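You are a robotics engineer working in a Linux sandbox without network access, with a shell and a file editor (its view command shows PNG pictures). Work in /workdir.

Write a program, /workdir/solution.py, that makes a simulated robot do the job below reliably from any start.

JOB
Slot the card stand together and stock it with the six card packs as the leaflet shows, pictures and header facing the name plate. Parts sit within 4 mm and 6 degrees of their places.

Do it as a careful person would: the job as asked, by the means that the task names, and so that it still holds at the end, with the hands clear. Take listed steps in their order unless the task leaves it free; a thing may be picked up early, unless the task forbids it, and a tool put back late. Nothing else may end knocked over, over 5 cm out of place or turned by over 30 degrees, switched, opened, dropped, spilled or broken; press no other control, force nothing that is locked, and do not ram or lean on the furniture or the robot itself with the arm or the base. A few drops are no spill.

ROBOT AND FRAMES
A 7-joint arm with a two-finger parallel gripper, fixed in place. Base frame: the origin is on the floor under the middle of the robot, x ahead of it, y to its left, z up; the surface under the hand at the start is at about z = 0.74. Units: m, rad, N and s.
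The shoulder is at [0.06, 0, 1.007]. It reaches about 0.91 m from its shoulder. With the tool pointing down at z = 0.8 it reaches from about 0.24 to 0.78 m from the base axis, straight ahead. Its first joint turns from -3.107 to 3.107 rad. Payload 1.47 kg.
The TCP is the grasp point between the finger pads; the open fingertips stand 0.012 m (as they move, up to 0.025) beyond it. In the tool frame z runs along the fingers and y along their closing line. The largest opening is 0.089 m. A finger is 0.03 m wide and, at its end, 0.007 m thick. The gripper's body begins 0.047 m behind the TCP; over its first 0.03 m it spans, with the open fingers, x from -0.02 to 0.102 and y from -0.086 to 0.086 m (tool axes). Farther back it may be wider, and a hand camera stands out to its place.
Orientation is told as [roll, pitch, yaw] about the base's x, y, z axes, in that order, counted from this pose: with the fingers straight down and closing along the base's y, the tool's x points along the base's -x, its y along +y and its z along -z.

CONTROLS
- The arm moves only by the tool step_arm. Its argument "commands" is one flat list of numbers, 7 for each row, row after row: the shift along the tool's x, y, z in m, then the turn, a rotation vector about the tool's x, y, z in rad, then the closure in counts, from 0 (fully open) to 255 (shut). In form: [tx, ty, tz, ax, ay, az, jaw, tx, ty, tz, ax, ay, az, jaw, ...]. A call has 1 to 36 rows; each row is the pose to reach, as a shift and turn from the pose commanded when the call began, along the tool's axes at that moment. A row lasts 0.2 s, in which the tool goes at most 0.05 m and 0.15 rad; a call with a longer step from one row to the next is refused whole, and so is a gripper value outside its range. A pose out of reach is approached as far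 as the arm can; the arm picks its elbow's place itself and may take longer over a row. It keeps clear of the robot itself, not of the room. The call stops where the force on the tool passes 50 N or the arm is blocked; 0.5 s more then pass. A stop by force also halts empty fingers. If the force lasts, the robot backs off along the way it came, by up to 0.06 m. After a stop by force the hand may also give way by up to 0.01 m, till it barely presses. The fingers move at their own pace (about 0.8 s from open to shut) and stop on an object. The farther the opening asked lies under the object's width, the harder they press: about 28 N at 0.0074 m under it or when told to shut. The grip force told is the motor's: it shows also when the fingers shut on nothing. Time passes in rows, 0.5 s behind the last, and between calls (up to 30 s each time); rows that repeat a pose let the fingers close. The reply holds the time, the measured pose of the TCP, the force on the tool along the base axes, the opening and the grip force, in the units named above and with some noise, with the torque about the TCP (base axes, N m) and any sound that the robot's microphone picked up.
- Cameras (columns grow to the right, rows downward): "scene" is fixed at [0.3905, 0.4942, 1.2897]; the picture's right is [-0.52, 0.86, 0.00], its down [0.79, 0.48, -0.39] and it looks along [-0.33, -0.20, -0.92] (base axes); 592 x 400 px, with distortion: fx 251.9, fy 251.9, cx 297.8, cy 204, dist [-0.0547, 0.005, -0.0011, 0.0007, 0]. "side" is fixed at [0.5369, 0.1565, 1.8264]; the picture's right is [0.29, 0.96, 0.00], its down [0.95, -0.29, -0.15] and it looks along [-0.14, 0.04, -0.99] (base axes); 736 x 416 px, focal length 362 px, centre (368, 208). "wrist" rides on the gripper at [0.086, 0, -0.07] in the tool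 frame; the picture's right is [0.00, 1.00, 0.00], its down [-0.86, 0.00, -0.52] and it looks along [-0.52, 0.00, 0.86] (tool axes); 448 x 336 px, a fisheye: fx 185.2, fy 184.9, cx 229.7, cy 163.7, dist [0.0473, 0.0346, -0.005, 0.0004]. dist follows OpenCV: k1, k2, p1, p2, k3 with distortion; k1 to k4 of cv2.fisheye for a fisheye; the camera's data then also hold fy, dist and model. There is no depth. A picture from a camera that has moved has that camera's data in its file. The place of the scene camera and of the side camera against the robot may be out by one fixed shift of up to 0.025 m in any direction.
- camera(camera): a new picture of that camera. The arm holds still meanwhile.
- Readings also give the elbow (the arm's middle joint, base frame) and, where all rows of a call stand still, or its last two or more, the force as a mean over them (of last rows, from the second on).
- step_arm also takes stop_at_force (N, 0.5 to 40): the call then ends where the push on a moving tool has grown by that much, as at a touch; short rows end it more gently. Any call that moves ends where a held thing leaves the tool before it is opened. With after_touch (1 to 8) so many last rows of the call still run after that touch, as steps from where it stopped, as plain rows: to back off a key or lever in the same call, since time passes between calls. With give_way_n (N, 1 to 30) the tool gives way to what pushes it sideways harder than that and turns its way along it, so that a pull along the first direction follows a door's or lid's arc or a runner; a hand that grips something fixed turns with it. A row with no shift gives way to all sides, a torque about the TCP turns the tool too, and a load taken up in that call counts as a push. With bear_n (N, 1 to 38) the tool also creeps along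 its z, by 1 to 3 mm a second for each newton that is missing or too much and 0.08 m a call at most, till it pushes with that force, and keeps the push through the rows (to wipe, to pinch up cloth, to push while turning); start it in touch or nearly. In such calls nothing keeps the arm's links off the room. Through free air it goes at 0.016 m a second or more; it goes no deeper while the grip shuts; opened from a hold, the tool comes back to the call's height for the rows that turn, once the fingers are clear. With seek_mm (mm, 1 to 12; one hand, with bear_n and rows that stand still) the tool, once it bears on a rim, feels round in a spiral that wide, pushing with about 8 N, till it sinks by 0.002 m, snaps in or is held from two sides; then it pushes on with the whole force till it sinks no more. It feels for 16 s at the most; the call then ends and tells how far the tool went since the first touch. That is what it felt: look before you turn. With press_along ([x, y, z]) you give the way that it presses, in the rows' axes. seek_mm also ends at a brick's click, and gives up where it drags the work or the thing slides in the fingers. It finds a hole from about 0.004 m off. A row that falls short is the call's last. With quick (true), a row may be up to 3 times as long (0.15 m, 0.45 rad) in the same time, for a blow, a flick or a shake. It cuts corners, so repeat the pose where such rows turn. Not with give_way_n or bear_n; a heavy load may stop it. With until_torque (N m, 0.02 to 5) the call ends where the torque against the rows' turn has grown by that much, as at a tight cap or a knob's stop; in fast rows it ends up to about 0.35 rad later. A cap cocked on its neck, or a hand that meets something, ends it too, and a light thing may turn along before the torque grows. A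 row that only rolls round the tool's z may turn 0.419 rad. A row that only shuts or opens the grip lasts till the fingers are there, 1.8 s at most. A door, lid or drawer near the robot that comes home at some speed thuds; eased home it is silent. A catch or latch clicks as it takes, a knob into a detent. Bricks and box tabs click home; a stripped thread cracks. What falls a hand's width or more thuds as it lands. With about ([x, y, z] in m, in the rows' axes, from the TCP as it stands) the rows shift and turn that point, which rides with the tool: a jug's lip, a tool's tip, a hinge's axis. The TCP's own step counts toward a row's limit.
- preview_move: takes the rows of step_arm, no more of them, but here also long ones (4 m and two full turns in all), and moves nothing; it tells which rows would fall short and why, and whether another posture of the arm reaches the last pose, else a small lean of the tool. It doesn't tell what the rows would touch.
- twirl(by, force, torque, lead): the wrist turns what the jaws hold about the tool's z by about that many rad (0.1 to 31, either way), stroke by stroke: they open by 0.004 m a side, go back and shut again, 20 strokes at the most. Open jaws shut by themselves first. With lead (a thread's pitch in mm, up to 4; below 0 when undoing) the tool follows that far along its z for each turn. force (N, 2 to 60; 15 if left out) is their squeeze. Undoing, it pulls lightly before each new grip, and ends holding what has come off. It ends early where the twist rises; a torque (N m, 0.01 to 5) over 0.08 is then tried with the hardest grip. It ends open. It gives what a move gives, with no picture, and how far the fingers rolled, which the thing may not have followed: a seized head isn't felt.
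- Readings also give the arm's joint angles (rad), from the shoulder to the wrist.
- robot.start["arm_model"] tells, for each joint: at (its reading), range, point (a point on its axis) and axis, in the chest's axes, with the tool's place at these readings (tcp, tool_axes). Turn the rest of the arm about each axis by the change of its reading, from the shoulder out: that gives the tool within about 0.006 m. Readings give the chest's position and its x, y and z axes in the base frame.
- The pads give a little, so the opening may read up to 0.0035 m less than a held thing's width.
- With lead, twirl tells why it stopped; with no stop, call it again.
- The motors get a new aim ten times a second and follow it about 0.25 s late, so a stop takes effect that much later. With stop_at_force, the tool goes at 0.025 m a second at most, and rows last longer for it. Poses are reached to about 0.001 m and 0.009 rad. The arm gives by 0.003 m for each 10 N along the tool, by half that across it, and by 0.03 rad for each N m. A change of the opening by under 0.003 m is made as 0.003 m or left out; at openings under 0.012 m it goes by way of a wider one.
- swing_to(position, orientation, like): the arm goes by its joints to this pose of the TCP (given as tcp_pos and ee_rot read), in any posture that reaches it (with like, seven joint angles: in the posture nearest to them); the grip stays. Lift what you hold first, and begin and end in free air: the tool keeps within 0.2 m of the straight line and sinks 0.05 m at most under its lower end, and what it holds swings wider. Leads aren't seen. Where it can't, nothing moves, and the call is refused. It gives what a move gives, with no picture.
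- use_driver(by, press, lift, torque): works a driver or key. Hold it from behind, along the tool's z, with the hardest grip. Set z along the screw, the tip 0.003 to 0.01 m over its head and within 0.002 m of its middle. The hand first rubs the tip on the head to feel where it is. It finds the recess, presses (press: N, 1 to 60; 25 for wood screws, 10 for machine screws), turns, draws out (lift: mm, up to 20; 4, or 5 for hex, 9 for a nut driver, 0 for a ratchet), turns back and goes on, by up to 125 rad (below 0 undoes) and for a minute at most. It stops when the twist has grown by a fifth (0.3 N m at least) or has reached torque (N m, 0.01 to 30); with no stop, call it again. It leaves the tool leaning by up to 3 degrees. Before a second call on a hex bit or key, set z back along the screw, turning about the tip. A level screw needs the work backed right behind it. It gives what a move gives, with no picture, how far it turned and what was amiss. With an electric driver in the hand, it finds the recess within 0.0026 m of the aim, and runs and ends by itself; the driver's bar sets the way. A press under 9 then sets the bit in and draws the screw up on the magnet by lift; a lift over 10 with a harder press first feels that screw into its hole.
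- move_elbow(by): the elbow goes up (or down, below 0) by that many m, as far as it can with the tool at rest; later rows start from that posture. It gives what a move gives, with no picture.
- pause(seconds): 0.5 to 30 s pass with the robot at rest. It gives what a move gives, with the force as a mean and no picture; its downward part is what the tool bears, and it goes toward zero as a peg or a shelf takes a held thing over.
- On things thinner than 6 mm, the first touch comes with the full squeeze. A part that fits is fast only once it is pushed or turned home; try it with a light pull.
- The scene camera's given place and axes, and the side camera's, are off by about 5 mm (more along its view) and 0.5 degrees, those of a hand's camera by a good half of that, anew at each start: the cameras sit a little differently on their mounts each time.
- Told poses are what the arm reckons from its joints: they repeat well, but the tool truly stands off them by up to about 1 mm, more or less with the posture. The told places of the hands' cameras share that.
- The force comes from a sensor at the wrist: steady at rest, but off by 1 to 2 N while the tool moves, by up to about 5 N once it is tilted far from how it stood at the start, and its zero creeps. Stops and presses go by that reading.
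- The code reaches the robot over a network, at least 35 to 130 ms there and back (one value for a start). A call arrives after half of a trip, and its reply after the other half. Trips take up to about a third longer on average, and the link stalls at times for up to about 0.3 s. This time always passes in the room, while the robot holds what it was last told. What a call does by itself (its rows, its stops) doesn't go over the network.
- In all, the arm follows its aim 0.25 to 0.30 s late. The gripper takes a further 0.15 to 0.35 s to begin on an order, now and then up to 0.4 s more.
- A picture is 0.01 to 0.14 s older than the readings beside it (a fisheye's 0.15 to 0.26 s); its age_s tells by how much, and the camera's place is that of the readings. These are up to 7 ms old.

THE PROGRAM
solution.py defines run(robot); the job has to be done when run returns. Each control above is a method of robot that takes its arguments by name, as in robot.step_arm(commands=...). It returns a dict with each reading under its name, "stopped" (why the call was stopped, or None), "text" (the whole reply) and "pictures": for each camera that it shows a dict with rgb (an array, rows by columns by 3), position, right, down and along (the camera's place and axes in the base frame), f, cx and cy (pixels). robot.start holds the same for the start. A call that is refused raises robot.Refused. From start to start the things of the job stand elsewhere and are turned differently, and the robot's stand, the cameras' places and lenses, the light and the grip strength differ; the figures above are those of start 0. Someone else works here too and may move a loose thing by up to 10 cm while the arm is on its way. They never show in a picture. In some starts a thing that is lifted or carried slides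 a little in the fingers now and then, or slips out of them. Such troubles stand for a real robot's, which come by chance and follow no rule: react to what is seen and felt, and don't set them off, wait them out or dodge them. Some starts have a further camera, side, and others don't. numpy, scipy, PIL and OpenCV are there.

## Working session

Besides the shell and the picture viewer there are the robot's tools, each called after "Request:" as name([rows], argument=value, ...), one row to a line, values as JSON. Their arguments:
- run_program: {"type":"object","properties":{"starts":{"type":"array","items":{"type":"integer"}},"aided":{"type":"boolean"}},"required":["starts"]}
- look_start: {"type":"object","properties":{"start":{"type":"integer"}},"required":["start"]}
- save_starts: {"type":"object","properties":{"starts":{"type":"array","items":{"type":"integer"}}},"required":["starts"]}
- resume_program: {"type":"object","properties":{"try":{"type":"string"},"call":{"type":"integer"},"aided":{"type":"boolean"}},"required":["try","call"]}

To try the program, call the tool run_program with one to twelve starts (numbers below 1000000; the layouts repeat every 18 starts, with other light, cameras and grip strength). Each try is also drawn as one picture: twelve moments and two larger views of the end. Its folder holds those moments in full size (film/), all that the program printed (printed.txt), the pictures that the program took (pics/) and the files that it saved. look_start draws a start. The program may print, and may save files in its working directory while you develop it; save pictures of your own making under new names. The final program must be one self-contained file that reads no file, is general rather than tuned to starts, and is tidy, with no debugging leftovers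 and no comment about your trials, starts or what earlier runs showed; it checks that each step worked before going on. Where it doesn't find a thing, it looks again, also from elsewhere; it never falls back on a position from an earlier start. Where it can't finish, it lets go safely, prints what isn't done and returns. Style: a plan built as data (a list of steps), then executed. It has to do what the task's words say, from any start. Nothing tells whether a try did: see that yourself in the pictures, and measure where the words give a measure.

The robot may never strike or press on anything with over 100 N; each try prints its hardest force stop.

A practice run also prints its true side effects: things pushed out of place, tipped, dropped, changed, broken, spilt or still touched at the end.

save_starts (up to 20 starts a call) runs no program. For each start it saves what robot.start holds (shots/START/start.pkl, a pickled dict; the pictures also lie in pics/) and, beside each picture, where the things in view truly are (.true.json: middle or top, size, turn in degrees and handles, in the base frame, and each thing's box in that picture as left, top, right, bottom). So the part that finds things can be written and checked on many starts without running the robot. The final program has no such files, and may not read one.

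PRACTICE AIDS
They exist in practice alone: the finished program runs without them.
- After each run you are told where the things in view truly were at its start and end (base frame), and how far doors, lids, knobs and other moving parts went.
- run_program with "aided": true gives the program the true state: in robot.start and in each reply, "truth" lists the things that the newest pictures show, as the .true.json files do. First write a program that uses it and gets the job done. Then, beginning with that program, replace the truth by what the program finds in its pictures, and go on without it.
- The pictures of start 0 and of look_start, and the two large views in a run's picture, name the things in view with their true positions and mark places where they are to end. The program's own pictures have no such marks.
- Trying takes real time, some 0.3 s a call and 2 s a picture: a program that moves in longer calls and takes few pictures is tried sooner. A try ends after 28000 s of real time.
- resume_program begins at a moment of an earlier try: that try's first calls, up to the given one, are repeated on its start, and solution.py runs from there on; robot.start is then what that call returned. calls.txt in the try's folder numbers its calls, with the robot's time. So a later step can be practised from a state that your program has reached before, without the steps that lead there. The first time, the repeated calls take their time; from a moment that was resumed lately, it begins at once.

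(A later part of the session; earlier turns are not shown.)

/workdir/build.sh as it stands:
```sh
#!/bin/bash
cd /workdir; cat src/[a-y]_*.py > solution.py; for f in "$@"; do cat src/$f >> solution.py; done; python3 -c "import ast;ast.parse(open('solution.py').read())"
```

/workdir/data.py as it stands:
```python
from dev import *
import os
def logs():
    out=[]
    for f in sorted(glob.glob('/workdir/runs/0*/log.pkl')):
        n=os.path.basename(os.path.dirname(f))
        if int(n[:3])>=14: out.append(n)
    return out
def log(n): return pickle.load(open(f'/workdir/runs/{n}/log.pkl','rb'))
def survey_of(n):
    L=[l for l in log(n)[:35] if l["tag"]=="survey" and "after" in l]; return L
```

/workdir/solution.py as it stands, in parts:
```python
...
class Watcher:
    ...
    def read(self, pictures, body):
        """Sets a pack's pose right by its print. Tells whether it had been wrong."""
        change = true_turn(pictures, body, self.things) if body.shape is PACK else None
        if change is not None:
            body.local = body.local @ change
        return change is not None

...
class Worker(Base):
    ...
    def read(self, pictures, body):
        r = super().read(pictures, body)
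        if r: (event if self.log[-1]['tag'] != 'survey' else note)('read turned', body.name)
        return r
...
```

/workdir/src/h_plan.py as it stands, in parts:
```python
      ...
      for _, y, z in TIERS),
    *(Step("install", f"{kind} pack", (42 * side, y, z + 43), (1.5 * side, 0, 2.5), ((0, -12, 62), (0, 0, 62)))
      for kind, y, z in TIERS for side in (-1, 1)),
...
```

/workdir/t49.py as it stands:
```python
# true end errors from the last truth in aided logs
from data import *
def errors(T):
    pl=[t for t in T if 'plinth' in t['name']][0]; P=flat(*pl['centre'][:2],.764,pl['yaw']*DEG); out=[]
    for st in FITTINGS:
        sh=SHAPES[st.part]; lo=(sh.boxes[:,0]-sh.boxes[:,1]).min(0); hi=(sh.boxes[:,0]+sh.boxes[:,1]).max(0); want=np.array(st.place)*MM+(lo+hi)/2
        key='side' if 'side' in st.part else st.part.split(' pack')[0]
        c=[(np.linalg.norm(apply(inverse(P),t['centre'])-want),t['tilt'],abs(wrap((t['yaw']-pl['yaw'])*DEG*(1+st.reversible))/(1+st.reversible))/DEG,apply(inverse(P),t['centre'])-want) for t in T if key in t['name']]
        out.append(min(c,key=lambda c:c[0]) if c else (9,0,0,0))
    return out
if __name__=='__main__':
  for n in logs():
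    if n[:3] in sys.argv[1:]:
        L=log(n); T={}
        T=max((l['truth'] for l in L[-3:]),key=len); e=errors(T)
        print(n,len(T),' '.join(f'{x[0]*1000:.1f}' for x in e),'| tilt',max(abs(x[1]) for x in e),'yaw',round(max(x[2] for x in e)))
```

```bash
cd /workdir && cat src/i_eyes.py src/g_arm.py
```

```text
# ---------------------------------------------------------------- keeping track of the bench

SWAY = give(1.2, 1.2, 0.8, 0.1, 0.1, 0.1)
MOUNTING = give(2, 2, 3, 0.3, 0.3, 0.3)
SEATED = give(0.7, 0.7, 0.4, 0.7, 0.7, 0.5)
STANDING = give(0.4, 0.4, 0, 0, 0, 0.2)
TOLERANCE = 3.2 * MM, 5 * DEG

# Where the camera goes to survey the bench, and what it looks at, in the bench's frame.
VIEWS = (((0.15, -0.22, 0.36), (0.17, -0.18, 0)), ((0.38, -0.25, 0.34), (0.33, -0.15, 0)),
         ((0.43, -0.02, 0.34), (0.33, -0.07, 0)), ((0.15, 0.04, 0.34), (0.22, -0.03, 0)),
         ((-0.12, 0.0, 0.36), (-0.12, -0.06, 0)), ((-0.31, -0.19, 0.36), (-0.24, -0.14, 0)))


def looseness(body):
    """How far a thing at rest may be from where it is thought to be."""
    return SEATED if body.parent else leeway(body, 1.5, 1.5 if settled(body) is None else 0.3)


class Watcher:
    """Moves the hand and its camera about, and keeps a picture of the bench in mind."""

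    def __init__(self, robot):
        self.arm = Arm(robot)
        self.mount = Body("camera", None, CAMERA)
        self.things, self.missing, self.placed = [], [], {}
        self.bench = self.rack = self.plinth = self.white = self.held = None
        self.rounds = itertools.cycle(((-100, 0, 100), (-70, 30, 130), (-130, -30, 70)))

    def room(self, *without):
        return Room([body for body in self.things if body not in without])

    def loose(self):
        return [body for body in self.things if body.shape in GRIPS and body.parent is None]

    def movable(self):
        """The things that may move by themselves: not the bench, nor the parts that later ones have built in."""
        built_in = [body for body in list(self.placed.values())[:-1] if body.shape is not PACK]
        return [body for body in self.things[2:] if body not in built_in]

    def go(self, pose, speed=0.14, floor=MAT + 0.085):
        """Takes the hand, with what it holds, over everything to a pose."""
        arm = self.arm
        load = [(np.eye(4), hand_boxes(round(arm.width, 3)))]
        arm.correct(arm.told)
        if self.held:
            load.append((self.held.local, self.held.shape.boxes))
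        else:
            arm.unwind()
        up, across, down = route(self.room(self.held), load, arm.aim, pose, arm.spin, floor)
        if lean_of(pose) > 30 * DEG and down:
            arm.follow([arm.aim, *up, *across], speed)
            arm.raise_elbow()
            up = across = []
        arm.follow([*up, *across, *down, pose], speed)
        arm.raise_elbow()

    def spread(self, width):
        """Sets the opening, after lifting the hand as far as that needs."""
        room, arm = self.room(), self.arm
        lifts = [shift(z=height) @ arm.aim for height in np.arange(0, 0.1, 0.01)]
        clear = next((pose for pose in lifts if room.gap(pose, hand_boxes(width)) > 0.003), lifts[0])
        if clear is not lifts[0]:
            arm.move(clear)
        arm.open_to(width)

    def look(self):
        picture = self.arm.look(self.mount)
        if self.held:
            self.held.parent = picture.hand
        return picture

    def measure(self, free):
        """Takes a picture, places the hand by all that it shows, and fits what is free."""
        picture = self.look()
        found = fit([picture], self.things[2:], self.things, {picture.hand: SWAY, **free})
        self.arm.correct(picture.hand.pose)
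        return picture, found

    def views(self, sights):
        """Pictures from these places, or from as little higher as leaves the hand room."""
        pictures, room = [], self.room()
        for eye, target, spins in sights:
            for pose in (vantage(eye + lift * Z, target, spins) for lift in np.arange(0, 0.16, 0.02)):
                if min(room.gap(pose, hand_boxes(0.004)), room.arm_gap(pose)) > 0.027:
                    self.go(pose, floor=MAT + 0.17)
                    pictures.append(self.look())
                    break
        return pictures

    def circle(self, target, spins=(-100, 0, 100)):
        """Pictures of a place from several sides."""
        bearing = np.arctan2(target[1], target[0] - SHOULDER[0])
        return self.views((target + 0.27 * Z + 0.11 * turn(Z, bearing + spin * DEG)[:3, 0], target, (spin,))
                          for spin in sorted(spins, reverse=bool(self.arm.spin > 0)))

    def tour(self, spins=range(-150, 151, 30)):
        """Pictures of the whole bench."""
        return self.views((*apply(self.bench.pose, view), spins) for view in VIEWS)

    def find_bench(self):
        """Looks down from high up till it has seen the whole mat. Gives the last picture."""
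        blue, bearing = blue_ground(self.look()), to_polar(self.arm.aim)[1]
        for swing in (0, 0, 25, -25, 60, -60, 100, -100):
            if blue.sum() > 300:
                bearing = np.arctan2(*(GROUND[blue].mean(0) - SHOULDER)[1::-1])
            eye = apply(flat(SHOULDER[0], 0, 1.2, np.clip(bearing + swing * DEG, -2.6, 2.6)), 0.44 * X)
            pose = vantage(eye, eye - Z, (0,), 0)
            self.arm.follow(sum(arch_over(self.arm.aim, pose, 1.09, self.arm.spin), []), 0.16)
            picture = self.look()
            blue |= blue_ground(picture)
            pose = mat_frame(GROUND[blue]) if blue.sum() > 2000 else None
            if pose is not None:
                self.bench = Body("bench", BENCH, pose)
                self.things = [self.bench, Body("leaflet", LEAFLET, pose @ LEAFLET_PLACE)]
                return picture
        raise Trouble("the mat is nowhere to be seen")

    def calibrate(self, pictures):
        """Fits mat, leaflet and the camera's mount together, from several guesses of how deep the camera sits."""
        bench, leaflet = self.things
        guess, fits = bench.pose, []
        for depth in (-11, -6, -1, 4, 9):
            bench.local, leaflet.local, self.mount.local = guess, guess @ LEAFLET_PLACE, CAMERA @ shift(z=depth * MM)
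            for size in (6, 3):
                free = {bench: give(size, size, yaw=size / 6), leaflet: give(size, size, size / 3, 1, 0, size / 6),
                        self.mount: MOUNTING}
                found = fit(pictures, self.things, self.things, free)
            fits.append((sum(found.values())[0].sum(), depth, bench.local, leaflet.local, self.mount.local))
        bench.local, leaflet.local, self.mount.local = max(fits)[2:]

    def adjust(self, pictures, mount=False):
        """Fits all things, and the hand in each picture, to these pictures."""
        free = {self.mount: MOUNTING} if mount else {}
        free.update({picture.hand: 0.6 * SWAY for picture in pictures})
        free.update({body: looseness(body) for body in self.movable()})
        return fit(pictures, self.things[2:], self.things, free)

    def lose(self, body):
        """Notes that a thing, with what rides on it, is not where it was."""
        self.missing.append([body] + [other for other in self.things if body in other.chain()[1:]])
        self.things = [other for other in self.things if other not in self.missing[-1]]

    def hints(self, body):
        """Where a lost thing is likely to be: where it was, and the slots and places that take it."""
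        poses = [body.pose] if body.pose[2, 3] else []
        if poses and body.shape in GRIPS:
            poses += [self.rack.pose @ slot for name, slot in RACK_SLOTS if name == body.name]
            poses += [self.place(step) for step in FITTINGS if step.part == body.name]
        return poses

    def place(self, step):
        return self.plinth.pose @ shift(*np.multiply(step.place, MM))

    def in_place(self, step, body, distance, angle):
        middle = shift(*body.shape.boxes[:, 0].mean(0))
        errors = [apart(self.place(step) @ flip @ middle, body.pose @ middle) for flip in FLIPS[:1 + step.reversible]]
        return np.less(errors, (distance, angle)).all(1).any()

    def read(self, pictures, body):
        """Sets a pack's pose right by its print. Tells whether it had been wrong."""
        change = true_turn(pictures, body, self.things) if body.shape is PACK else None
        if change is not None:
            body.local = body.local @ change
        return change is not None

    def locate(self, pictures, least):
        """Searches these pictures for what is missing, for as long as that finds more that fits well enough."""
        found = []
        while self.missing:
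            sights, count = [Sight(picture, self.white, self.things) for picture in pictures], len(found)
            for family in list(self.missing):
                body, before = family[0], family[0].pose
                if find(sights, family, self.things, self.hints(body)) >= least:
                    self.missing.remove(family)
                    self.things += family
                    found.append((body, before))
                    for sight, member in itertools.product(sights, family):
                        sight.cover(member.name, member.pose, member.shape.boxes)
                else:
                    body.put(before)
            if len(found) == count:
                break
        for body, before in found:
            pose = settled(body)
            body.put(body.pose if pose is None else pose)
            if body.shape is PACK:
                body.put(max(body.pose @ QUARTERS, key=lambda pose: pose[:3, 2] @ before[:3, 2]))
                self.read(pictures, body)

    def search(self, pictures, *targets):
        """Locates what is missing. While something is not found, looks round the targets, then over the whole bench.

        A fair fit will do only after the last look.
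        """
        self.locate(pictures, GOOD_FIT)
        looks = [functools.partial(self.circle, target, (-150, -50, 50, 150)) for target in targets]
        looks += [functools.partial(self.tour, spins) for spins in ((-30, 0, 30), (-120, 120))]
        for look in looks:
            if self.missing:
                pictures = pictures + look()
                self.locate(pictures, FAIR_FIT if look is looks[-1] else GOOD_FIT)
        return pictures

    def survey(self):
        """Finds the bench, then the rack with its panels and the plinth, then the shelves and the packs."""
        self.arm.open_to(0.004)
        pictures = [self.find_bench(), *self.tour()]
        self.white = white_of(pictures)
        self.calibrate(pictures)
        self.rack, self.plinth = Body("rack", RACK, np.eye(4)), Body("plinth", PLINTH, np.eye(4))
        panels = [Body(name, SHAPES[name], slot, self.rack) for name, slot in RACK_SLOTS]
        self.missing = [[self.rack, *panels], [self.plinth]]
        pictures = self.search(pictures)
        if self.missing:
            raise Trouble(f"the {self.missing[0][0].name} is nowhere to be seen")
        pictures += self.circle(self.plinth.pose[:3, 3])
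        self.adjust(pictures, mount=True)
        self.missing = [[Body(step.part, SHAPES[step.part], np.eye(4))]
                        for step in FITTINGS[::-1] if SHAPES[step.part] in (SHELF, PACK)]
        self.adjust(self.search(pictures), mount=True)

    def take_stock(self, target):
        """Looks round a place, finds again what has moved, and notes which parts are still in the stand.

        The boards in the stand lie in shade: one counts as gone only if it is looked at, and then found elsewhere.
        """
        self.spread(0.004)
        pictures = self.circle(target, next(self.rounds))
        shaded = [body for body in self.placed.values() if body.shape is not PACK]
        for body, found in self.adjust(pictures).items():
            judged = body not in shaded or np.linalg.norm(body.pose[:3, 3] - target) < 0.02
            plain = body in self.loose() or body in shaded and body.shape is not SHELF
            if judged and body in self.movable() and amiss(found, 0.6 if plain else 0.45):
                self.lose(body)
        pictures = self.search(pictures, target)
        for family in [family for family in self.missing if family[0] in shaded]:
            self.missing.remove(family)
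            self.things += family
        self.adjust(pictures)
        for step, body in list(self.placed.items()):
            if body not in self.things or not self.in_place(step, body, 0.008, 10 * DEG):
                body.put(self.placed.pop(step).pose)
        for step, body in itertools.product(FITTINGS, self.loose()):
            if body.name == step.part and step not in self.placed and self.in_place(step, body, *TOLERANCE):
                self.placed[step] = body
        for body in self.placed.values():
            body.put(body.pose, self.plinth)
        return pictures


# ---------------------------------------------------------------- the arm

class Arm:
    """Moves the tool and keeps track of where it was told to be (aim) and where it is (tool)."""

    def __init__(self, robot):
        self.robot, self.reading = robot, robot.start
        self.jaw, self.holding, self.correction = 0.0, None, np.eye(4)
        self.aim = self.tool

    @property
    def told(self):
        return frame(Rotation.from_euler("xyz", self.reading["ee_rot"]).as_matrix(), self.reading["tcp_pos"]) @ DOWN

    @property
    def tool(self):
        return self.correction @ self.told

    @property
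    def width(self):
        return self.reading["width"]

    @property
    def weight(self):
        return -self.reading["ft_force"][2]

    @property
    def spin(self):
        """The wrist's spin as in to_polar, but counted on past half a turn where the last joint is."""
        joint = -self.reading["joint angles"][6]
        return joint + wrap(to_polar(self.aim)[5] - joint)

    def correct(self, tool):
        """Takes note of where the tool truly is."""
        self.aim = tool @ inverse(self.tool) @ self.aim
        self.correction = tool @ inverse(self.told)

    def call(self, control, **arguments):
        try:
            return getattr(self.robot, control)(**arguments)
        except self.robot.Refused as refusal:
            raise Trouble(f"the robot refused: {refusal}") from refusal

    def send(self, poses, **options):
        """One call. Gives why it stopped, or None."""
        back = inverse(self.aim)
        rows = [float(value) for pose in poses for value in (*untwist(back @ pose), self.jaw)]
        self.reading = self.call("step_arm", commands=rows, **options)
        distance, angle = apart(self.tool, poses[-1])
        stopped = self.reading["stopped"] or ("it fell short" if distance > 0.005 or angle > 0.04 else None)
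        if not stopped:
            self.aim = poses[-1]
        elif "stop_at_force" in options:
            way = untwist(back @ poses[-1])
            self.aim = self.aim @ twist(way * ((back @ self.tool)[:3, 3] @ way[:3]) / (way[:3] @ way[:3]))
        if stopped and ("stop_at_force" not in options or apart(self.aim, self.tool)[0] > 0.003):
            self.aim = self.tool
        gone = "left the tool" in (stopped or "")
        if self.holding and (gone or self.width < max(self.holding - 0.002, self.holding / 2)):
            self.holding = None
            raise Trouble("the part slipped out of the fingers")
        return stopped

    def follow(self, poses, speed):
        """Goes through the poses, easing in and out, at most at this speed in m/s."""
        poses = [self.aim, *poses]
        steps = [untwist(inverse(a) @ b) for a, b in zip(poses, poses[1:])]
        marks = np.cumsum([0] + [max(np.linalg.norm(s[:3]), 0.2 * np.linalg.norm(s[3:]), 1e-6) for s in steps])
        stride, at, k, rows = 0.0, 0.0, 0, []
        while at < marks[-1]:
            stride = min(0.2 * speed, 0.028, stride + 0.006, 0.003 + np.sqrt(0.01 * (marks[-1] - at)))
            at = min(at + stride, marks[-1])
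            k = min(np.searchsorted(marks, at, "right"), len(steps)) - 1
            rows.append(poses[k] @ twist(steps[k] * (at - marks[k]) / (marks[k + 1] - marks[k])))
        rows.append(poses[-1])
        for first in range(0, len(rows), 36):
            stopped = self.send(rows[first:first + 36])
            if stopped:
                raise Trouble(f"a move stopped: {stopped}")
        self.aim = self.aim @ twist(0.3 * untwist(inverse(self.aim) @ self.tool))

    def move(self, pose, speed=0.06):
        self.follow([pose], speed)

    def feel(self, pose, force, speed=0.025):
        """Goes straight to the pose unless it meets this force; tells whether it did."""
        poses = line(self.aim, pose, 0.2 * speed)
        return any(self.send(poses[first:first + 36], stop_at_force=force) for first in range(0, len(poses), 36))

    def open_to(self, width):
        self.jaw, self.holding = float(np.clip(255 * (1 - width / FULL_OPENING), 0, 255)), None
        self.send([self.aim] * 2)

    def raise_elbow(self):
        if abs(self.reading["joint angles"][2]) > 0.5:
            self.reading = self.call("move_elbow", by=0.3)

    def unwind(self):
        """Swings back into the plain posture, high above the bench, if the shoulder has wound itself up."""
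        if abs(self.reading["joint angles"][2]) > 1.4:
            polar, spin = to_polar(self.aim), np.clip(self.spin, -2.5, 2.5)
            self.follow(arch_over(self.aim, self.aim, 1.1, self.spin)[0] or [self.aim], 0.14)
            pose = from_polar((0.45, polar[1], 1.12, 0, 0, spin))
            angles = Rotation.from_matrix((pose @ DOWN)[:3, :3]).as_euler("xyz")
            self.reading = self.call("swing_to", position=pose[:3, 3].tolist(), orientation=angles.tolist(),
                                     like=[float(polar[1]), -0.1, 0, 1.7, 0, 1.5, float(-spin)])
            self.correction, self.aim = np.eye(4), pose

    def look(self, mount):
        return Picture(self.call("camera", camera="wrist")["pictures"]["wrist"], mount, self.width)
```

```bash
cd /workdir && sed -i 's/(1.5 \* side, 0, 2.5)/(side, 0, 2.5)/' src/h_plan.py && grep -n "side, 0, 2.5" src/h_plan.py && ./build.sh && cp solution.py final_v3.py && awk 'length>120' solution.py | wc -l && wc solution.py && python -c "import ast;ast.parse(open('solution.py').read())" && grep -n "open(\|pickle\|imwrite\|truth\|print(" solution.py; head -40 solution.py
```

```text
18:    *(Step("install", f"{kind} pack", (42 * side, y, z + 43), (side, 0, 2.5), ((0, -12, 62), (0, 0, 62)))
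0
  2088  13369 106765 solution.py
2083:            print(f"Stopped at: {step.action} {step.part}".strip() + f", because {trouble}.")
2088:    print("Not in place: " + ", ".join(undone) if undone else "The stand is built and stocked.")
"""Slots the card stand together and stocks it with the six card packs.

The hand's camera finds every part by fitting its known shape to the pictures. PLAN lists the steps in the leaflet's
order. For each one a Worker picks a grip and a free way, measures the part in the fingers against the stand, lowers it
by feel and checks where it ended. After any trouble it looks again and plans anew from what it sees.
"""
import contextlib
import functools
import itertools
from collections import namedtuple

import cv2
import numpy as np
from scipy.ndimage import distance_transform_edt
from scipy.spatial.transform import Rotation

MM = 0.001
DEG = np.pi / 180
X, Y, Z = np.eye(3)


class Trouble(Exception):
    """Something did not go as it should."""


# Pictures that make no sense can also upset the arithmetic.
TROUBLES = Trouble, ArithmeticError, LookupError, ValueError


# ---------------------------------------------------------------- poses

def frame(rotation=np.eye(3), position=(0, 0, 0)):
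    pose = np.eye(4)
    pose[:3, :3], pose[:3, 3] = rotation, position
    return pose


def shift(x=0.0, y=0.0, z=0.0):
    return frame(position=(x, y, z))
```

Request:
run_program(starts=[130,131,132,133,134,135,136,137,138,139], aided=false)

```text
start 130: the program ran to its end; ended at 666 s after 327 calls; force stops 0; side effects: none; picture: runs/055_start130/film.png
truly, at the start (base frame, m): stand plinth middle [0.495, 0.265, 0.755], turned 56.0 degrees; stepped side middle [0.368, 0.431, 0.824], turned -135.0 degrees; stepped side middle [0.412, 0.475, 0.824], turned -135.0 degrees; low rail middle [0.272, 0.335, 0.771], turned -45.0 degrees; tall rail middle [0.304, 0.366, 0.788], turned -45.0 degrees; tall rail middle [0.336, 0.398, 0.788], turned -45.0 degrees; header panel middle [0.448, 0.512, 0.814], turned -45.0 degrees; divided shelf middle [0.768, 0.124, 0.772], turned -45.0 degrees; strawberry card pack middle [0.63, 0.07, 0.784], turned -42.0 degrees; strawberry card pack middle [0.632, -0.038, 0.784], turned -115.0 degrees; divided shelf middle [0.881, 0.161, 0.772], turned 17.0 degrees; sunflower card pack middle [0.757, 0.035, 0.784], turned -42.0 degrees; sunflower card pack middle [0.757, -0.036, 0.784], turned 126.0 degrees; divided shelf middle [0.679, 0.247, 0.772], turned 44.0 degrees; rose card pack middle [0.676, 0.116, 0.784], turned -42.0 degrees; rose card pack middle [0.722, -0.096, 0.784], turned -129.0 degrees
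truly, at the end (base frame, m): stand plinth middle [0.495, 0.265, 0.755], turned 56.0 degrees; stepped side middle [0.449, 0.199, 0.825], turned 56.0 degrees; stepped side middle [0.541, 0.332, 0.825], turned 56.0 degrees; low rail middle [0.538, 0.236, 0.786], turned 56.0 degrees; tall rail middle [0.509, 0.256, 0.803], turned 56.0 degrees; tall rail middle [0.48, 0.276, 0.837], turned 56.0 degrees; header panel middle [0.451, 0.295, 0.897], turned 56.0 degrees; divided shelf middle [0.524, 0.247, 0.796], turned 55.0 degrees; strawberry card pack middle [0.548, 0.282, 0.813], turned 55.0 degrees; strawberry card pack middle [0.5, 0.211, 0.813], turned 56.0 degrees; divided shelf middle [0.466, 0.285, 0.864], turned 55.0 degrees; sunflower card pack middle [0.47, 0.231, 0.847], turned 56.0 degrees; sunflower card pack middle [0.519, 0.302, 0.847], turned 55.0 degrees; divided shelf middle [0.494, 0.266, 0.83], turned -125.0 degrees; rose card pack middle [0.441, 0.25, 0.881], turned 55.0 degrees; rose card pack middle [0.49, 0.322, 0.881], turned 55.0 degrees
The stand is built and stocked.

start 131: the program ran to its end; ended at 624 s after 311 calls; force stops 0; side effects: none; picture: runs/055_start131/film.png
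truly, at the start (base frame, m): stand plinth middle [0.395, 0.319, 0.755], turned -155.0 degrees; stepped side middle [0.259, 0.5, 0.824], turned -135.0 degrees; stepped side middle [0.303, 0.543, 0.824], turned -135.0 degrees; low rail middle [0.163, 0.403, 0.771], turned -45.0 degrees; tall rail middle [0.194, 0.435, 0.788], turned -45.0 degrees; tall rail middle [0.226, 0.467, 0.788], turned -45.0 degrees; header panel middle [0.339, 0.58, 0.814], turned -45.0 degrees; divided shelf middle [0.63, 0.2, 0.772], turned 146.0 degrees; strawberry card pack middle [0.52, 0.138, 0.784], turned -42.0 degrees; strawberry card pack middle [0.615, -0.035, 0.784], turned 113.0 degrees; divided shelf middle [0.704, 0.237, 0.772], turned -45.0 degrees; sunflower card pack middle [0.789, 0.26, 0.784], turned -92.0 degrees; sunflower card pack middle [0.474, 0.092, 0.784], turned -49.0 degrees; divided shelf middle [0.523, 0.41, 0.772], turned -45.0 degrees; rose card pack middle [0.566, 0.184, 0.784], turned -42.0 degrees; rose card pack middle [0.73, 0.078, 0.784], turned -153.0 degrees
truly, at the end (base frame, m): stand plinth middle [0.395, 0.319, 0.755], turned -155.0 degrees; stepped side middle [0.469, 0.353, 0.825], turned -155.0 degrees; stepped side middle [0.322, 0.285, 0.825], turned -155.0 degrees; low rail middle [0.373, 0.367, 0.786], turned 25.0 degrees; tall rail middle [0.388, 0.335, 0.803], turned -155.0 degrees; tall rail middle [0.402, 0.303, 0.837], turned -155.0 degrees; header panel middle [0.417, 0.271, 0.897], turned -155.0 degrees; divided shelf middle [0.41, 0.287, 0.864], turned 25.0 degrees; strawberry card pack middle [0.341, 0.333, 0.813], turned -156.0 degrees; strawberry card pack middle [0.419, 0.369, 0.813], turned -156.0 degrees; divided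 shelf middle [0.395, 0.318, 0.83], turned 25.0 degrees; sunflower card pack middle [0.357, 0.302, 0.847], turned -155.0 degrees; sunflower card pack middle [0.435, 0.338, 0.847], turned -155.0 degrees; divided shelf middle [0.38, 0.35, 0.796], turned 25.0 degrees; rose card pack middle [0.449, 0.306, 0.881], turned -155.0 degrees; rose card pack middle [0.371, 0.269, 0.881], turned -155.0 degrees
The stand is built and stocked.

start 132: the program ran to its end; ended at 895 s after 450 calls; force stops 0; side effects: none; picture: runs/055_start132/film.png
truly, at the start (base frame, m): stand plinth middle [0.391, 0.175, 0.755], turned 149.0 degrees; stepped side middle [0.287, 0.416, 0.824], turned -135.0 degrees; stepped side middle [0.331, 0.46, 0.824], turned -135.0 degrees; low rail middle [0.191, 0.32, 0.771], turned -45.0 degrees; tall rail middle [0.222, 0.351, 0.788], turned -45.0 degrees; tall rail middle [0.254, 0.383, 0.788], turned -45.0 degrees; header panel middle [0.368, 0.496, 0.814], turned -45.0 degrees; divided shelf middle [0.685, 0.107, 0.772], turned -45.0 degrees; strawberry card pack middle [0.604, 0.064, 0.784], turned -114.0 degrees; strawberry card pack middle [0.598, -0.092, 0.784], turned 120.0 degrees; divided shelf middle [0.731, 0.153, 0.772], turned -45.0 degrees; sunflower card pack middle [0.747, -0.021, 0.784], turned 48.0 degrees; sunflower card pack middle [0.674, 0.001, 0.784], turned 131.0 degrees; divided shelf middle [0.551, 0.326, 0.772], turned -45.0 degrees; rose card pack middle [0.798, 0.154, 0.784], turned 126.0 degrees; rose card pack middle [0.542, 0.0, 0.784], turned -63.0 degrees
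truly, at the end (base frame, m): stand plinth middle [0.391, 0.175, 0.755], turned 149.0 degrees; stepped side middle [0.461, 0.134, 0.825], turned 149.0 degrees; stepped side middle [0.322, 0.217, 0.825], turned 149.0 degrees; low rail middle [0.418, 0.22, 0.786], turned 149.0 degrees; tall rail middle [0.4, 0.19, 0.803], turned 149.0 degrees; tall rail middle [0.382, 0.16, 0.837], turned 149.0 degrees; header panel middle [0.364, 0.13, 0.897], turned 149.0 degrees; divided shelf middle [0.372, 0.145, 0.864], turned 149.0 degrees; strawberry card pack middle [0.446, 0.185, 0.813], turned 149.0 degrees; strawberry card pack middle [0.372, 0.228, 0.813], turned 149.0 degrees; divided shelf middle [0.391, 0.175, 0.83], turned -31.0 degrees; sunflower card pack middle [0.427, 0.153, 0.847], turned 150.0 degrees; sunflower card pack middle [0.354, 0.198, 0.847], turned 149.0 degrees; divided shelf middle [0.409, 0.205, 0.796], turned -31.0 degrees; rose card pack middle [0.336, 0.167, 0.881], turned 149.0 degrees; rose card pack middle [0.409, 0.122, 0.881], turned 149.0 degrees
The stand is built and stocked.

start 133: the program ran to its end; ended at 732 s after 343 calls; force stops 0; side effects: none; picture: runs/055_start133/film.png
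truly, at the start (base frame, m): stand plinth middle [0.486, 0.253, 0.755], turned -41.0 degrees; stepped side middle [0.39, 0.484, 0.824], turned -137.0 degrees; stepped side middle [0.435, 0.527, 0.824], turned -137.0 degrees; low rail middle [0.291, 0.39, 0.771], turned -47.0 degrees; tall rail middle [0.323, 0.421, 0.788], turned -47.0 degrees; tall rail middle [0.356, 0.452, 0.788], turned -47.0 degrees; header panel middle [0.472, 0.562, 0.814], turned -47.0 degrees; divided shelf middle [0.78, 0.165, 0.772], turned -47.0 degrees; strawberry card pack middle [0.863, 0.063, 0.784], turned 7.0 degrees; strawberry card pack middle [0.634, 0.015, 0.784], turned -52.0 degrees; divided shelf middle [0.91, 0.187, 0.772], turned -93.0 degrees; sunflower card pack middle [0.696, 0.067, 0.784], turned 43.0 degrees; sunflower card pack middle [0.676, 0.145, 0.784], turned -143.0 degrees; divided shelf middle [0.604, 0.38, 0.772], turned 91.0 degrees; rose card pack middle [0.685, -0.096, 0.784], turned 124.0 degrees; rose card pack middle [0.741, -0.053, 0.784], turned 55.0 degrees
truly, at the end (base frame, m): stand plinth middle [0.486, 0.253, 0.755], turned -41.0 degrees; stepped side middle [0.426, 0.307, 0.825], turned -41.0 degrees; stepped side middle [0.547, 0.2, 0.825], turned -41.0 degrees; low rail middle [0.452, 0.214, 0.786], turned 139.0 degrees; tall rail middle [0.475, 0.241, 0.803], turned 139.0 degrees; tall rail middle [0.498, 0.267, 0.837], turned -41.0 degrees; header panel middle [0.521, 0.293, 0.897], turned -41.0 degrees; divided shelf middle [0.463, 0.229, 0.796], turned -42.0 degrees; strawberry card pack middle [0.495, 0.199, 0.813], turned -41.0 degrees; strawberry card pack middle [0.431, 0.256, 0.813], turned -41.0 degrees; divided shelf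 middle [0.51, 0.28, 0.864], turned -41.0 degrees; sunflower card pack middle [0.454, 0.282, 0.847], turned -41.0 degrees; sunflower card pack middle [0.518, 0.224, 0.847], turned -41.0 degrees; divided shelf middle [0.487, 0.254, 0.83], turned 139.0 degrees; rose card pack middle [0.477, 0.309, 0.881], turned -41.0 degrees; rose card pack middle [0.543, 0.251, 0.881], turned -42.0 degrees
The stand is built and stocked.

start 134: the program ran to its end; ended at 789 s after 405 calls; force stops 0; side effects: none; picture: runs/055_start134/film.png
truly, at the start (base frame, m): stand plinth middle [0.448, 0.146, 0.755], turned 78.0 degrees; stepped side middle [0.33, 0.358, 0.824], turned -135.0 degrees; stepped side middle [0.374, 0.402, 0.824], turned -135.0 degrees; low rail middle [0.233, 0.262, 0.771], turned -45.0 degrees; tall rail middle [0.265, 0.293, 0.788], turned -45.0 degrees; tall rail middle [0.297, 0.325, 0.788], turned -45.0 degrees; header panel middle [0.41, 0.438, 0.814], turned -45.0 degrees; divided shelf middle [0.728, 0.049, 0.772], turned -45.0 degrees; strawberry card pack middle [0.804, -0.071, 0.784], turned 41.0 degrees; strawberry card pack middle [0.766, -0.183, 0.753], turned 75.0 degrees; divided shelf middle [0.861, 0.091, 0.772], turned -148.0 degrees; sunflower card pack middle [0.718, -0.039, 0.784], turned -42.0 degrees; sunflower card pack middle [0.577, -0.03, 0.784], turned 32.0 degrees; divided shelf middle [0.594, 0.269, 0.772], turned -45.0 degrees; rose card pack middle [0.636, 0.042, 0.784], turned -42.0 degrees; rose card pack middle [0.653, -0.088, 0.784], turned 95.0 degrees
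truly, at the end (base frame, m): stand plinth middle [0.448, 0.146, 0.755], turned 78.0 degrees; stepped side middle [0.432, 0.067, 0.825], turned 78.0 degrees; stepped side middle [0.465, 0.225, 0.825], turned 78.0 degrees; low rail middle [0.499, 0.135, 0.786], turned -102.0 degrees; tall rail middle [0.465, 0.142, 0.803], turned -102.0 degrees; tall rail middle [0.431, 0.15, 0.837], turned 78.0 degrees; header panel middle [0.397, 0.157, 0.897], turned 78.0 degrees; divided shelf middle [0.414, 0.153, 0.864], turned 78.0 degrees; strawberry card pack middle [0.492, 0.181, 0.813], turned 78.0 degrees; strawberry card pack middle [0.474, 0.096, 0.813], turned 78.0 degrees; divided shelf middle [0.482, 0.139, 0.796], turned 78.0 degrees; sunflower card pack middle [0.458, 0.189, 0.847], turned 78.0 degrees; sunflower card pack middle [0.44, 0.104, 0.847], turned 78.0 degrees; divided shelf middle [0.448, 0.146, 0.83], turned 78.0 degrees; rose card pack middle [0.405, 0.112, 0.881], turned 78.0 degrees; rose card pack middle [0.424, 0.196, 0.881], turned 78.0 degrees
The stand is built and stocked.

start 135: the program ran to its end; ended at 625 s after 314 calls; force stops 0; side effects: none; picture: runs/055_start135/film.png
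truly, at the start (base frame, m): stand plinth middle [0.486, 0.257, 0.755], turned 54.0 degrees; stepped side middle [0.307, 0.453, 0.824], turned -131.0 degrees; stepped side middle [0.348, 0.5, 0.824], turned -131.0 degrees; low rail middle [0.218, 0.35, 0.771], turned -41.0 degrees; tall rail middle [0.248, 0.384, 0.788], turned -41.0 degrees; tall rail middle [0.277, 0.418, 0.788], turned -41.0 degrees; header panel middle [0.382, 0.539, 0.814], turned -41.0 degrees; divided shelf middle [0.727, 0.174, 0.772], turned -41.0 degrees; strawberry card pack middle [0.593, 0.111, 0.784], turned -38.0 degrees; strawberry card pack middle [0.676, 0.002, 0.784], turned 20.0 degrees; divided shelf middle [0.84, 0.242, 0.772], turned 23.0 degrees; sunflower card pack middle [0.723, 0.085, 0.784], turned -38.0 degrees; sunflower card pack middle [0.555, 0.049, 0.784], turned 62.0 degrees; divided shelf middle [0.565, 0.404, 0.772], turned -47.0 degrees; rose card pack middle [0.584, -0.031, 0.784], turned -49.0 degrees; rose card pack middle [0.771, 0.024, 0.784], turned -135.0 degrees
truly, at the end (base frame, m): stand plinth middle [0.486, 0.257, 0.755], turned 54.0 degrees; stepped side middle [0.438, 0.192, 0.825], turned 54.0 degrees; stepped side middle [0.534, 0.322, 0.825], turned 54.0 degrees; low rail middle [0.528, 0.226, 0.786], turned -126.0 degrees; tall rail middle [0.5, 0.247, 0.803], turned 54.0 degrees; tall rail middle [0.471, 0.268, 0.837], turned -126.0 degrees; header panel middle [0.443, 0.288, 0.897], turned 54.0 degrees; divided shelf middle [0.457, 0.279, 0.864], turned 54.0 degrees; strawberry card pack middle [0.488, 0.202, 0.813], turned 54.0 degrees; strawberry card pack middle [0.539, 0.271, 0.813], turned 54.0 degrees; divided shelf middle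 [0.485, 0.258, 0.83], turned 53.0 degrees; sunflower card pack middle [0.512, 0.292, 0.847], turned 53.0 degrees; sunflower card pack middle [0.46, 0.222, 0.847], turned 53.0 degrees; divided shelf middle [0.514, 0.237, 0.796], turned -127.0 degrees; rose card pack middle [0.432, 0.243, 0.881], turned 53.0 degrees; rose card pack middle [0.484, 0.312, 0.881], turned 53.0 degrees
The stand is built and stocked.

start 136: the program ran to its end; ended at 544 s after 166 calls; force stops 0; side effects: none; picture: runs/055_start136/film.png
truly, at the start (base frame, m): stand plinth middle [0.437, 0.243, 0.755], turned -129.0 degrees; stepped side middle [0.324, 0.421, 0.824], turned -134.0 degrees; stepped side middle [0.367, 0.465, 0.824], turned -134.0 degrees; low rail middle [0.229, 0.323, 0.771], turned -44.0 degrees; tall rail middle [0.26, 0.355, 0.788], turned -44.0 degrees; tall rail middle [0.292, 0.387, 0.788], turned -44.0 degrees; header panel middle [0.403, 0.502, 0.814], turned -44.0 degrees; divided shelf middle [0.727, 0.118, 0.772], turned -44.0 degrees; strawberry card pack middle [0.598, 0.054, 0.784], turned -74.0 degrees; strawberry card pack middle [0.699, -0.126, 0.783], turned 102.0 degrees; divided shelf middle [0.869, 0.179, 0.772], turned 75.0 degrees; sunflower card pack middle [0.737, 0.026, 0.784], turned -55.0 degrees; sunflower card pack middle [0.531, -0.017, 0.784], turned -27.0 degrees; divided shelf middle [0.59, 0.335, 0.772], turned -44.0 degrees; rose card pack middle [0.635, 0.109, 0.784], turned -41.0 degrees; rose card pack middle [0.714, -0.042, 0.784], turned 102.0 degrees
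truly, at the end (base frame, m): stand plinth middle [0.437, 0.243, 0.755], turned -129.0 degrees; stepped side middle [0.489, 0.306, 0.825], turned -129.0 degrees; stepped side middle [0.386, 0.181, 0.825], turned -129.0 degrees; low rail middle [0.242, 0.335, 0.766], turned -44.0 degrees; tall rail middle [0.26, 0.355, 0.788], turned -44.0 degrees; tall rail middle [0.292, 0.387, 0.788], turned -44.0 degrees; header panel middle [0.403, 0.502, 0.814], turned -44.0 degrees; divided shelf middle [0.727, 0.118, 0.772], turned -44.0 degrees; strawberry card pack middle [0.598, 0.054, 0.784], turned -74.0 degrees; strawberry card pack middle [0.699, -0.126, 0.783], turned 102.0 degrees; divided shelf middle [0.8, 0.159, 0.772], turned 136.0 degrees; sunflower card pack middle [0.737, 0.026, 0.784], turned -55.0 degrees; sunflower card pack middle [0.531, -0.017, 0.784], turned -27.0 degrees; divided shelf middle [0.59, 0.335, 0.772], turned -44.0 degrees; rose card pack middle [0.635, 0.109, 0.784], turned -41.0 degrees; rose card pack middle [0.714, -0.042, 0.784], turned 102.0 degrees
Stopped at: install low rail, because no low rail can be taken.
Not in place: low rail, tall rail, tall rail, header, shelf, shelf, shelf, rose pack, rose pack, sunflower pack, sunflower pack, strawberry pack, strawberry pack

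start 137: the program ran to its end; ended at 683 s after 338 calls; force stops 0; side effects: none; picture: runs/055_start137/film.png
truly, at the start (base frame, m): stand plinth middle [0.493, 0.207, 0.755], turned -138.0 degrees; stepped side middle [0.371, 0.399, 0.824], turned -134.0 degrees; stepped side middle [0.414, 0.443, 0.824], turned -134.0 degrees; low rail middle [0.276, 0.301, 0.771], turned -44.0 degrees; tall rail middle [0.307, 0.333, 0.788], turned -44.0 degrees; tall rail middle [0.339, 0.365, 0.788], turned -44.0 degrees; header panel middle [0.45, 0.48, 0.814], turned -44.0 degrees; divided shelf middle [0.797, 0.093, 0.772], turned 125.0 degrees; strawberry card pack middle [0.636, 0.04, 0.784], turned -41.0 degrees; strawberry card pack middle [0.634, -0.113, 0.784], turned -38.0 degrees; divided shelf middle [0.801, 0.178, 0.772], turned 140.0 degrees; sunflower card pack middle [0.771, 0.023, 0.784], turned -41.0 degrees; sunflower card pack middle [0.591, -0.006, 0.784], turned -48.0 degrees; divided shelf middle [0.663, 0.293, 0.772], turned 132.0 degrees; rose card pack middle [0.699, 0.075, 0.784], turned -112.0 degrees; rose card pack middle [0.813, -0.064, 0.784], turned -65.0 degrees
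truly, at the end (base frame, m): stand plinth middle [0.493, 0.207, 0.755], turned -138.0 degrees; stepped side middle [0.553, 0.261, 0.825], turned -138.0 degrees; stepped side middle [0.432, 0.153, 0.825], turned -138.0 degrees; low rail middle [0.458, 0.246, 0.786], turned 42.0 degrees; tall rail middle [0.481, 0.22, 0.803], turned 42.0 degrees; tall rail middle [0.505, 0.193, 0.837], turned -138.0 degrees; header panel middle [0.528, 0.167, 0.897], turned -138.0 degrees; divided shelf middle [0.516, 0.18, 0.864], turned 42.0 degrees; strawberry card pack middle [0.501, 0.263, 0.813], turned -139.0 degrees; strawberry card pack middle [0.438, 0.205, 0.813], turned -139.0 degrees; divided shelf middle [0.493, 0.207, 0.83], turned 42.0 degrees; sunflower card pack middle [0.458, 0.18, 0.847], turned -138.0 degrees; sunflower card pack middle [0.525, 0.236, 0.847], turned -138.0 degrees; divided shelf middle [0.47, 0.232, 0.796], turned -138.0 degrees; rose card pack middle [0.484, 0.152, 0.881], turned -138.0 degrees; rose card pack middle [0.548, 0.209, 0.881], turned -138.0 degrees
The stand is built and stocked.

start 138: the program ran to its end; ended at 684 s after 364 calls; force stops 0; side effects: none; picture: runs/055_start138/film.png
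truly, at the start (base frame, m): stand plinth middle [0.371, 0.22, 0.755], turned 84.0 degrees; stepped side middle [0.231, 0.446, 0.824], turned -135.0 degrees; stepped side middle [0.275, 0.489, 0.824], turned -135.0 degrees; low rail middle [0.134, 0.349, 0.771], turned -45.0 degrees; tall rail middle [0.166, 0.381, 0.788], turned -45.0 degrees; tall rail middle [0.198, 0.413, 0.788], turned -45.0 degrees; header panel middle [0.312, 0.526, 0.814], turned -45.0 degrees; divided shelf middle [0.628, 0.136, 0.772], turned -45.0 degrees; strawberry card pack middle [0.49, 0.083, 0.784], turned -42.0 degrees; strawberry card pack middle [0.534, -0.075, 0.784], turned -149.0 degrees; divided shelf middle [0.717, 0.053, 0.772], turned 47.0 degrees; sunflower card pack middle [0.769, 0.197, 0.784], turned -129.0 degrees; sunflower card pack middle [0.606, 0.06, 0.784], turned -64.0 degrees; divided shelf middle [0.495, 0.355, 0.772], turned -45.0 degrees; rose card pack middle [0.636, 0.215, 0.784], turned 142.0 degrees; rose card pack middle [0.699, 0.137, 0.784], turned -28.0 degrees
truly, at the end (base frame, m): stand plinth middle [0.372, 0.22, 0.755], turned 84.0 degrees; stepped side middle [0.363, 0.14, 0.825], turned 84.0 degrees; stepped side middle [0.379, 0.301, 0.825], turned 84.0 degrees; low rail middle [0.424, 0.215, 0.786], turned 84.0 degrees; tall rail middle [0.388, 0.218, 0.803], turned 84.0 degrees; tall rail middle [0.353, 0.222, 0.837], turned 84.0 degrees; header panel middle [0.319, 0.225, 0.897], turned 84.0 degrees; divided shelf middle [0.336, 0.224, 0.864], turned 84.0 degrees; strawberry card pack middle [0.411, 0.259, 0.813], turned 84.0 degrees; strawberry card pack middle [0.401, 0.173, 0.813], turned 84.0 degrees; divided shelf middle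 [0.37, 0.221, 0.83], turned -96.0 degrees; sunflower card pack middle [0.376, 0.263, 0.847], turned 84.0 degrees; sunflower card pack middle [0.367, 0.177, 0.847], turned 84.0 degrees; divided shelf middle [0.405, 0.217, 0.796], turned -95.0 degrees; rose card pack middle [0.332, 0.181, 0.881], turned 84.0 degrees; rose card pack middle [0.34, 0.267, 0.881], turned 84.0 degrees
The stand is built and stocked.

start 139: the program ran to its end; ended at 673 s after 341 calls; force stops 0; side effects: none; picture: runs/055_start139/film.png
truly, at the start (base frame, m): stand plinth middle [0.464, 0.346, 0.755], turned 153.0 degrees; stepped side middle [0.301, 0.538, 0.824], turned -132.0 degrees; stepped side middle [0.342, 0.584, 0.824], turned -132.0 degrees; low rail middle [0.209, 0.437, 0.771], turned -42.0 degrees; tall rail middle [0.239, 0.47, 0.788], turned -42.0 degrees; tall rail middle [0.269, 0.504, 0.788], turned -42.0 degrees; header panel middle [0.377, 0.622, 0.814], turned -42.0 degrees; divided shelf middle [0.714, 0.25, 0.772], turned -42.0 degrees; strawberry card pack middle [0.625, 0.194, 0.784], turned -128.0 degrees; strawberry card pack middle [0.554, 0.066, 0.784], turned -50.0 degrees; divided shelf middle [0.758, 0.298, 0.772], turned -42.0 degrees; sunflower card pack middle [0.856, 0.28, 0.784], turned -32.0 degrees; sunflower card pack middle [0.535, 0.142, 0.784], turned -46.0 degrees; divided shelf middle [0.595, 0.446, 0.772], turned 118.0 degrees; rose card pack middle [0.718, 0.168, 0.784], turned -76.0 degrees; rose card pack middle [0.678, 0.014, 0.784], turned -143.0 degrees
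truly, at the end (base frame, m): stand plinth middle [0.464, 0.346, 0.755], turned 153.0 degrees; stepped side middle [0.536, 0.309, 0.825], turned 153.0 degrees; stepped side middle [0.391, 0.382, 0.825], turned 153.0 degrees; low rail middle [0.487, 0.392, 0.786], turned 153.0 degrees; tall rail middle [0.471, 0.361, 0.803], turned -27.0 degrees; tall rail middle [0.455, 0.33, 0.837], turned -27.0 degrees; header panel middle [0.44, 0.298, 0.897], turned 153.0 degrees; divided shelf middle [0.464, 0.345, 0.83], turned 153.0 degrees; strawberry card pack middle [0.441, 0.396, 0.813], turned 153.0 degrees; strawberry card pack middle [0.517, 0.356, 0.813], turned 153.0 degrees; divided shelf middle [0.447, 0.314, 0.864], turned 153.0 degrees; sunflower card pack middle [0.425, 0.365, 0.847], turned 153.0 degrees; sunflower card pack middle [0.503, 0.325, 0.847], turned 153.0 degrees; divided shelf middle [0.478, 0.376, 0.796], turned 153.0 degrees; rose card pack middle [0.409, 0.333, 0.881], turned 153.0 degrees; rose card pack middle [0.485, 0.295, 0.881], turned 153.0 degrees
The stand is built and stocked.
```

```bash
cd /workdir && cat t72.py | head -60; echo ------; cat t73.py; echo -----; cat t74.py; echo ----; cat t75.py
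```

```text
from t49 import *
ENDS = {
110: "530 276 755 -45|473 333 825 -45|588 219 825 -45|493 238 786 135|518 264 803 135|543 288 837 135|567 313 897 -45|505 251 796 -45|536 219 813 -45|474 281 813 -45|555 300 864 135|499 306 847 -45|561 244 847 -45|531 276 830 135|524 331 881 -45|586 270 881 -45",
111: "460 206 755 -45|404 264 825 -45|518 149 825 -45|423 169 786 135|448 194 803 135|473 219 837 -45|498 243 897 -45|486 231 864 -45|406 214 813 -45|467 152 813 -45|436 183 796 135|491 175 847 -45|430 237 847 -45|460 207 830 -45|454 262 881 -45|516 201 881 -45",
112: "495 265 755 56|449 199 825 55|541 333 825 55|538 236 786 56|509 256 803 -124|480 276 837 -124|451 295 897 56|523 246 796 56|549 282 813 55|500 211 813 56|466 286 864 -124|470 230 847 56|519 302 847 55|494 266 830 -124|442 250 881 56|490 322 881 56",
113: "395 319 755 -155|469 353 825 -155|322 285 825 -155|374 366 786 -155|388 334 803 25|403 303 837 25|418 271 897 -155|410 286 864 25|341 333 813 -155|420 370 813 -156|396 318 830 25|356 301 847 -156|435 337 847 -155|381 350 796 25|449 305 881 -155|371 269 881 -155",
114: "391 175 755 149|460 133 825 149|321 217 825 149|418 220 786 -31|400 190 803 -31|382 160 837 -31|364 130 897 149|408 205 796 -31|372 227 813 149|446 182 813 149|372 145 864 149|428 153 847 149|353 198 847 149|390 175 830 -31|336 169 881 149|410 124 881 149",
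115: "486 253 755 -41|426 307 825 -41|547 199 825 -41|452 214 786 -42|475 240 803 139|498 267 837 139|521 293 897 -41|464 227 796 -41|496 197 813 -42|431 255 813 -41|510 280 864 -41|453 281 847 -41|519 224 847 -41|486 254 830 -41|477 308 881 -41|542 250 881 -41",
116: "448 146 755 78|431 67 825 78|465 225 825 78|499 135 786 -102|465 142 803 78|431 149 837 -102|397 157 897 78|414 153 864 78|492 180 813 78|473 95 813 78|482 139 796 -102|458 188 847 78|440 104 847 78|447 146 830 78|404 111 881 78|424 196 881 78",
117: "486 257 755 54|438 192 825 54|534 323 825 54|528 226 786 -126|499 247 803 -126|471 268 837 -126|443 288 897 54|457 278 864 54|488 201 813 54|541 271 813 54|485 257 830 54|512 292 847 54|460 222 847 54|513 237 796 -127|432 243 881 54|484 313 881 54",
118: "438 243 755 -129|489 305 825 -129|386 180 825 -129|397 276 786 51|424 254 803 -129|452 231 837 -129|479 209 897 -129|466 220 864 -129|382 232 813 -130|439 298 813 -130|438 242 830 51|410 210 847 -129|465 277 847 -129|411 264 796 51|492 254 881 -130|437 188 881 -129",
119: "493 207 755 -138|554 260 825 -139|433 153 825 -139|459 246 786 -138|482 219 803 -138|505 193 837 42|528 167 897 -138|517 180 864 41|502 263 813 -139|438 205 813 -138|471 233 796 42|461 178 847 -138|526 236 847 -139|494 206 830 -138|484 151 881 -139|549 209 881 -138",
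}
NAMES="plinth,side,side,low rail,tall rail,tall rail,header,shelf,strawberry,strawberry,shelf,sunflower,sunflower,shelf,rose,rose".split(',')
def show(ENDS):
  for s,t in ENDS.items():
    T=[dict(name=n,centre=np.array(v[:3])/1000,yaw=v[3],tilt=0) for n,r in zip(NAMES,t.split('|')) for v in [list(map(float,r.split()))]]
    e=errors(T); print(s,' '.join(f'{x[0]*1000:.1f}' for x in e),'| max',f'{max(x[0] for x in e)*1000:.1f}','yaw',round(max(x[2] for x in e)))
if __name__=='__main__': show(ENDS)
------
# rectified front views of the finished stand from the last pictures of unaided runs
import glob, json
from t72 import *
def front(d, end):
    v=list(map(float,end.split('|')[0].split())); pl=flat(v[0]/1000,v[1]/1000,.764,v[3]*DEG); best=None
    for f in sorted(glob.glob(d+'/pics/*_wrist.json'))[-3:]:
        j=json.load(open(f)); j['rgb']=cv2.imread(f[:-4]+'png')[...,::-1]
        p=Picture(j,Body('camera',None,CAMERA),0.004); e=apply(inverse(pl),p.pose[:3,3])
        if best is None or e[1]<best[0]: best=(e[1],p)
    p=best[1]; eye=p.pose[:3,3]; c=apply(pl,(0,0,.085)); z=unit(c-eye); x=unit(np.cross(z,Z)); y=np.cross(z,x)
    u,v=np.meshgrid(np.linspace(-.115,.115,380),np.linspace(-.11,.11,360)); im=sample(p.rgb,p.project(c+u[...,None]*x+v[...,None]*y),cv2.INTER_CUBIC)
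    im=(np.clip(im/np.percentile(im,99.5),0,1)**.4*255).astype(np.uint8).copy(); cv2.putText(im,d[5:],(5,20),0,.6,(0,255,255),2); return im
def fronts(run,ENDS): save('s.png',grid([front(f'runs/{run}_start{s}',e) for s,e in ENDS.items()],4))
if __name__=='__main__': fronts('042',ENDS)
-----
# recovery episodes in unaided runs: runs of high pictures after the survey
import glob, json, sys, numpy as np
for d in sorted(glob.glob(f'runs/{sys.argv[1]}_*')):
    calls=[l.split() for l in open(d+'/calls.txt')]; cams=[c for c in calls if c[3]=='camera']
    fs=sorted(glob.glob(d+'/pics/*_wrist.json')); 
    fs=fs[-len(cams):]
    z=[json.load(open(f))['position'][2] for f in fs]
    idx=[int(c[0]) for c in cams]
    s=''.join('H' if h>1.0 else '.' for h in z)
    print(d[5:],len(fs),s)
    k=12
    while k<len(s)-4:
        if s[k:k+3]=='HHH' and idx[k+2]-idx[k]<=9:
            j=k
            while j<len(s) and s[j]=='H': j+=1
            print('    ',k,j-k,'call',idx[k],'t',cams[k][1],fs[k][-14:],np.round(z[k:j],2)); k=j
        else: k+=1
----
import glob, sys
from data import *
E=eval(sys.argv[2]); ims=[]
for s,k in E:
    d=f'runs/{sys.argv[1]}_start{s}'; calls=[l.split() for l in open(d+'/calls.txt')]; cams=[c for c in calls if c[3]=='camera']
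    fs=sorted(glob.glob(d+'/pics/*_wrist.png'))[-len(cams):]
    for j in (k-2,k-1,k,k+1):
        im=cv2.imread(fs[j])[...,::-1].astype(float); im=(np.clip(im/np.percentile(im,99),0,1)**.8*255).astype(np.uint8).copy()
        cv2.putText(im,f'{s} call {cams[j][0]} t {cams[j][1]}',(5,20),0,.6,(0,255,255),2); ims.append(im)
save('s.png',grid(ims,4))
```

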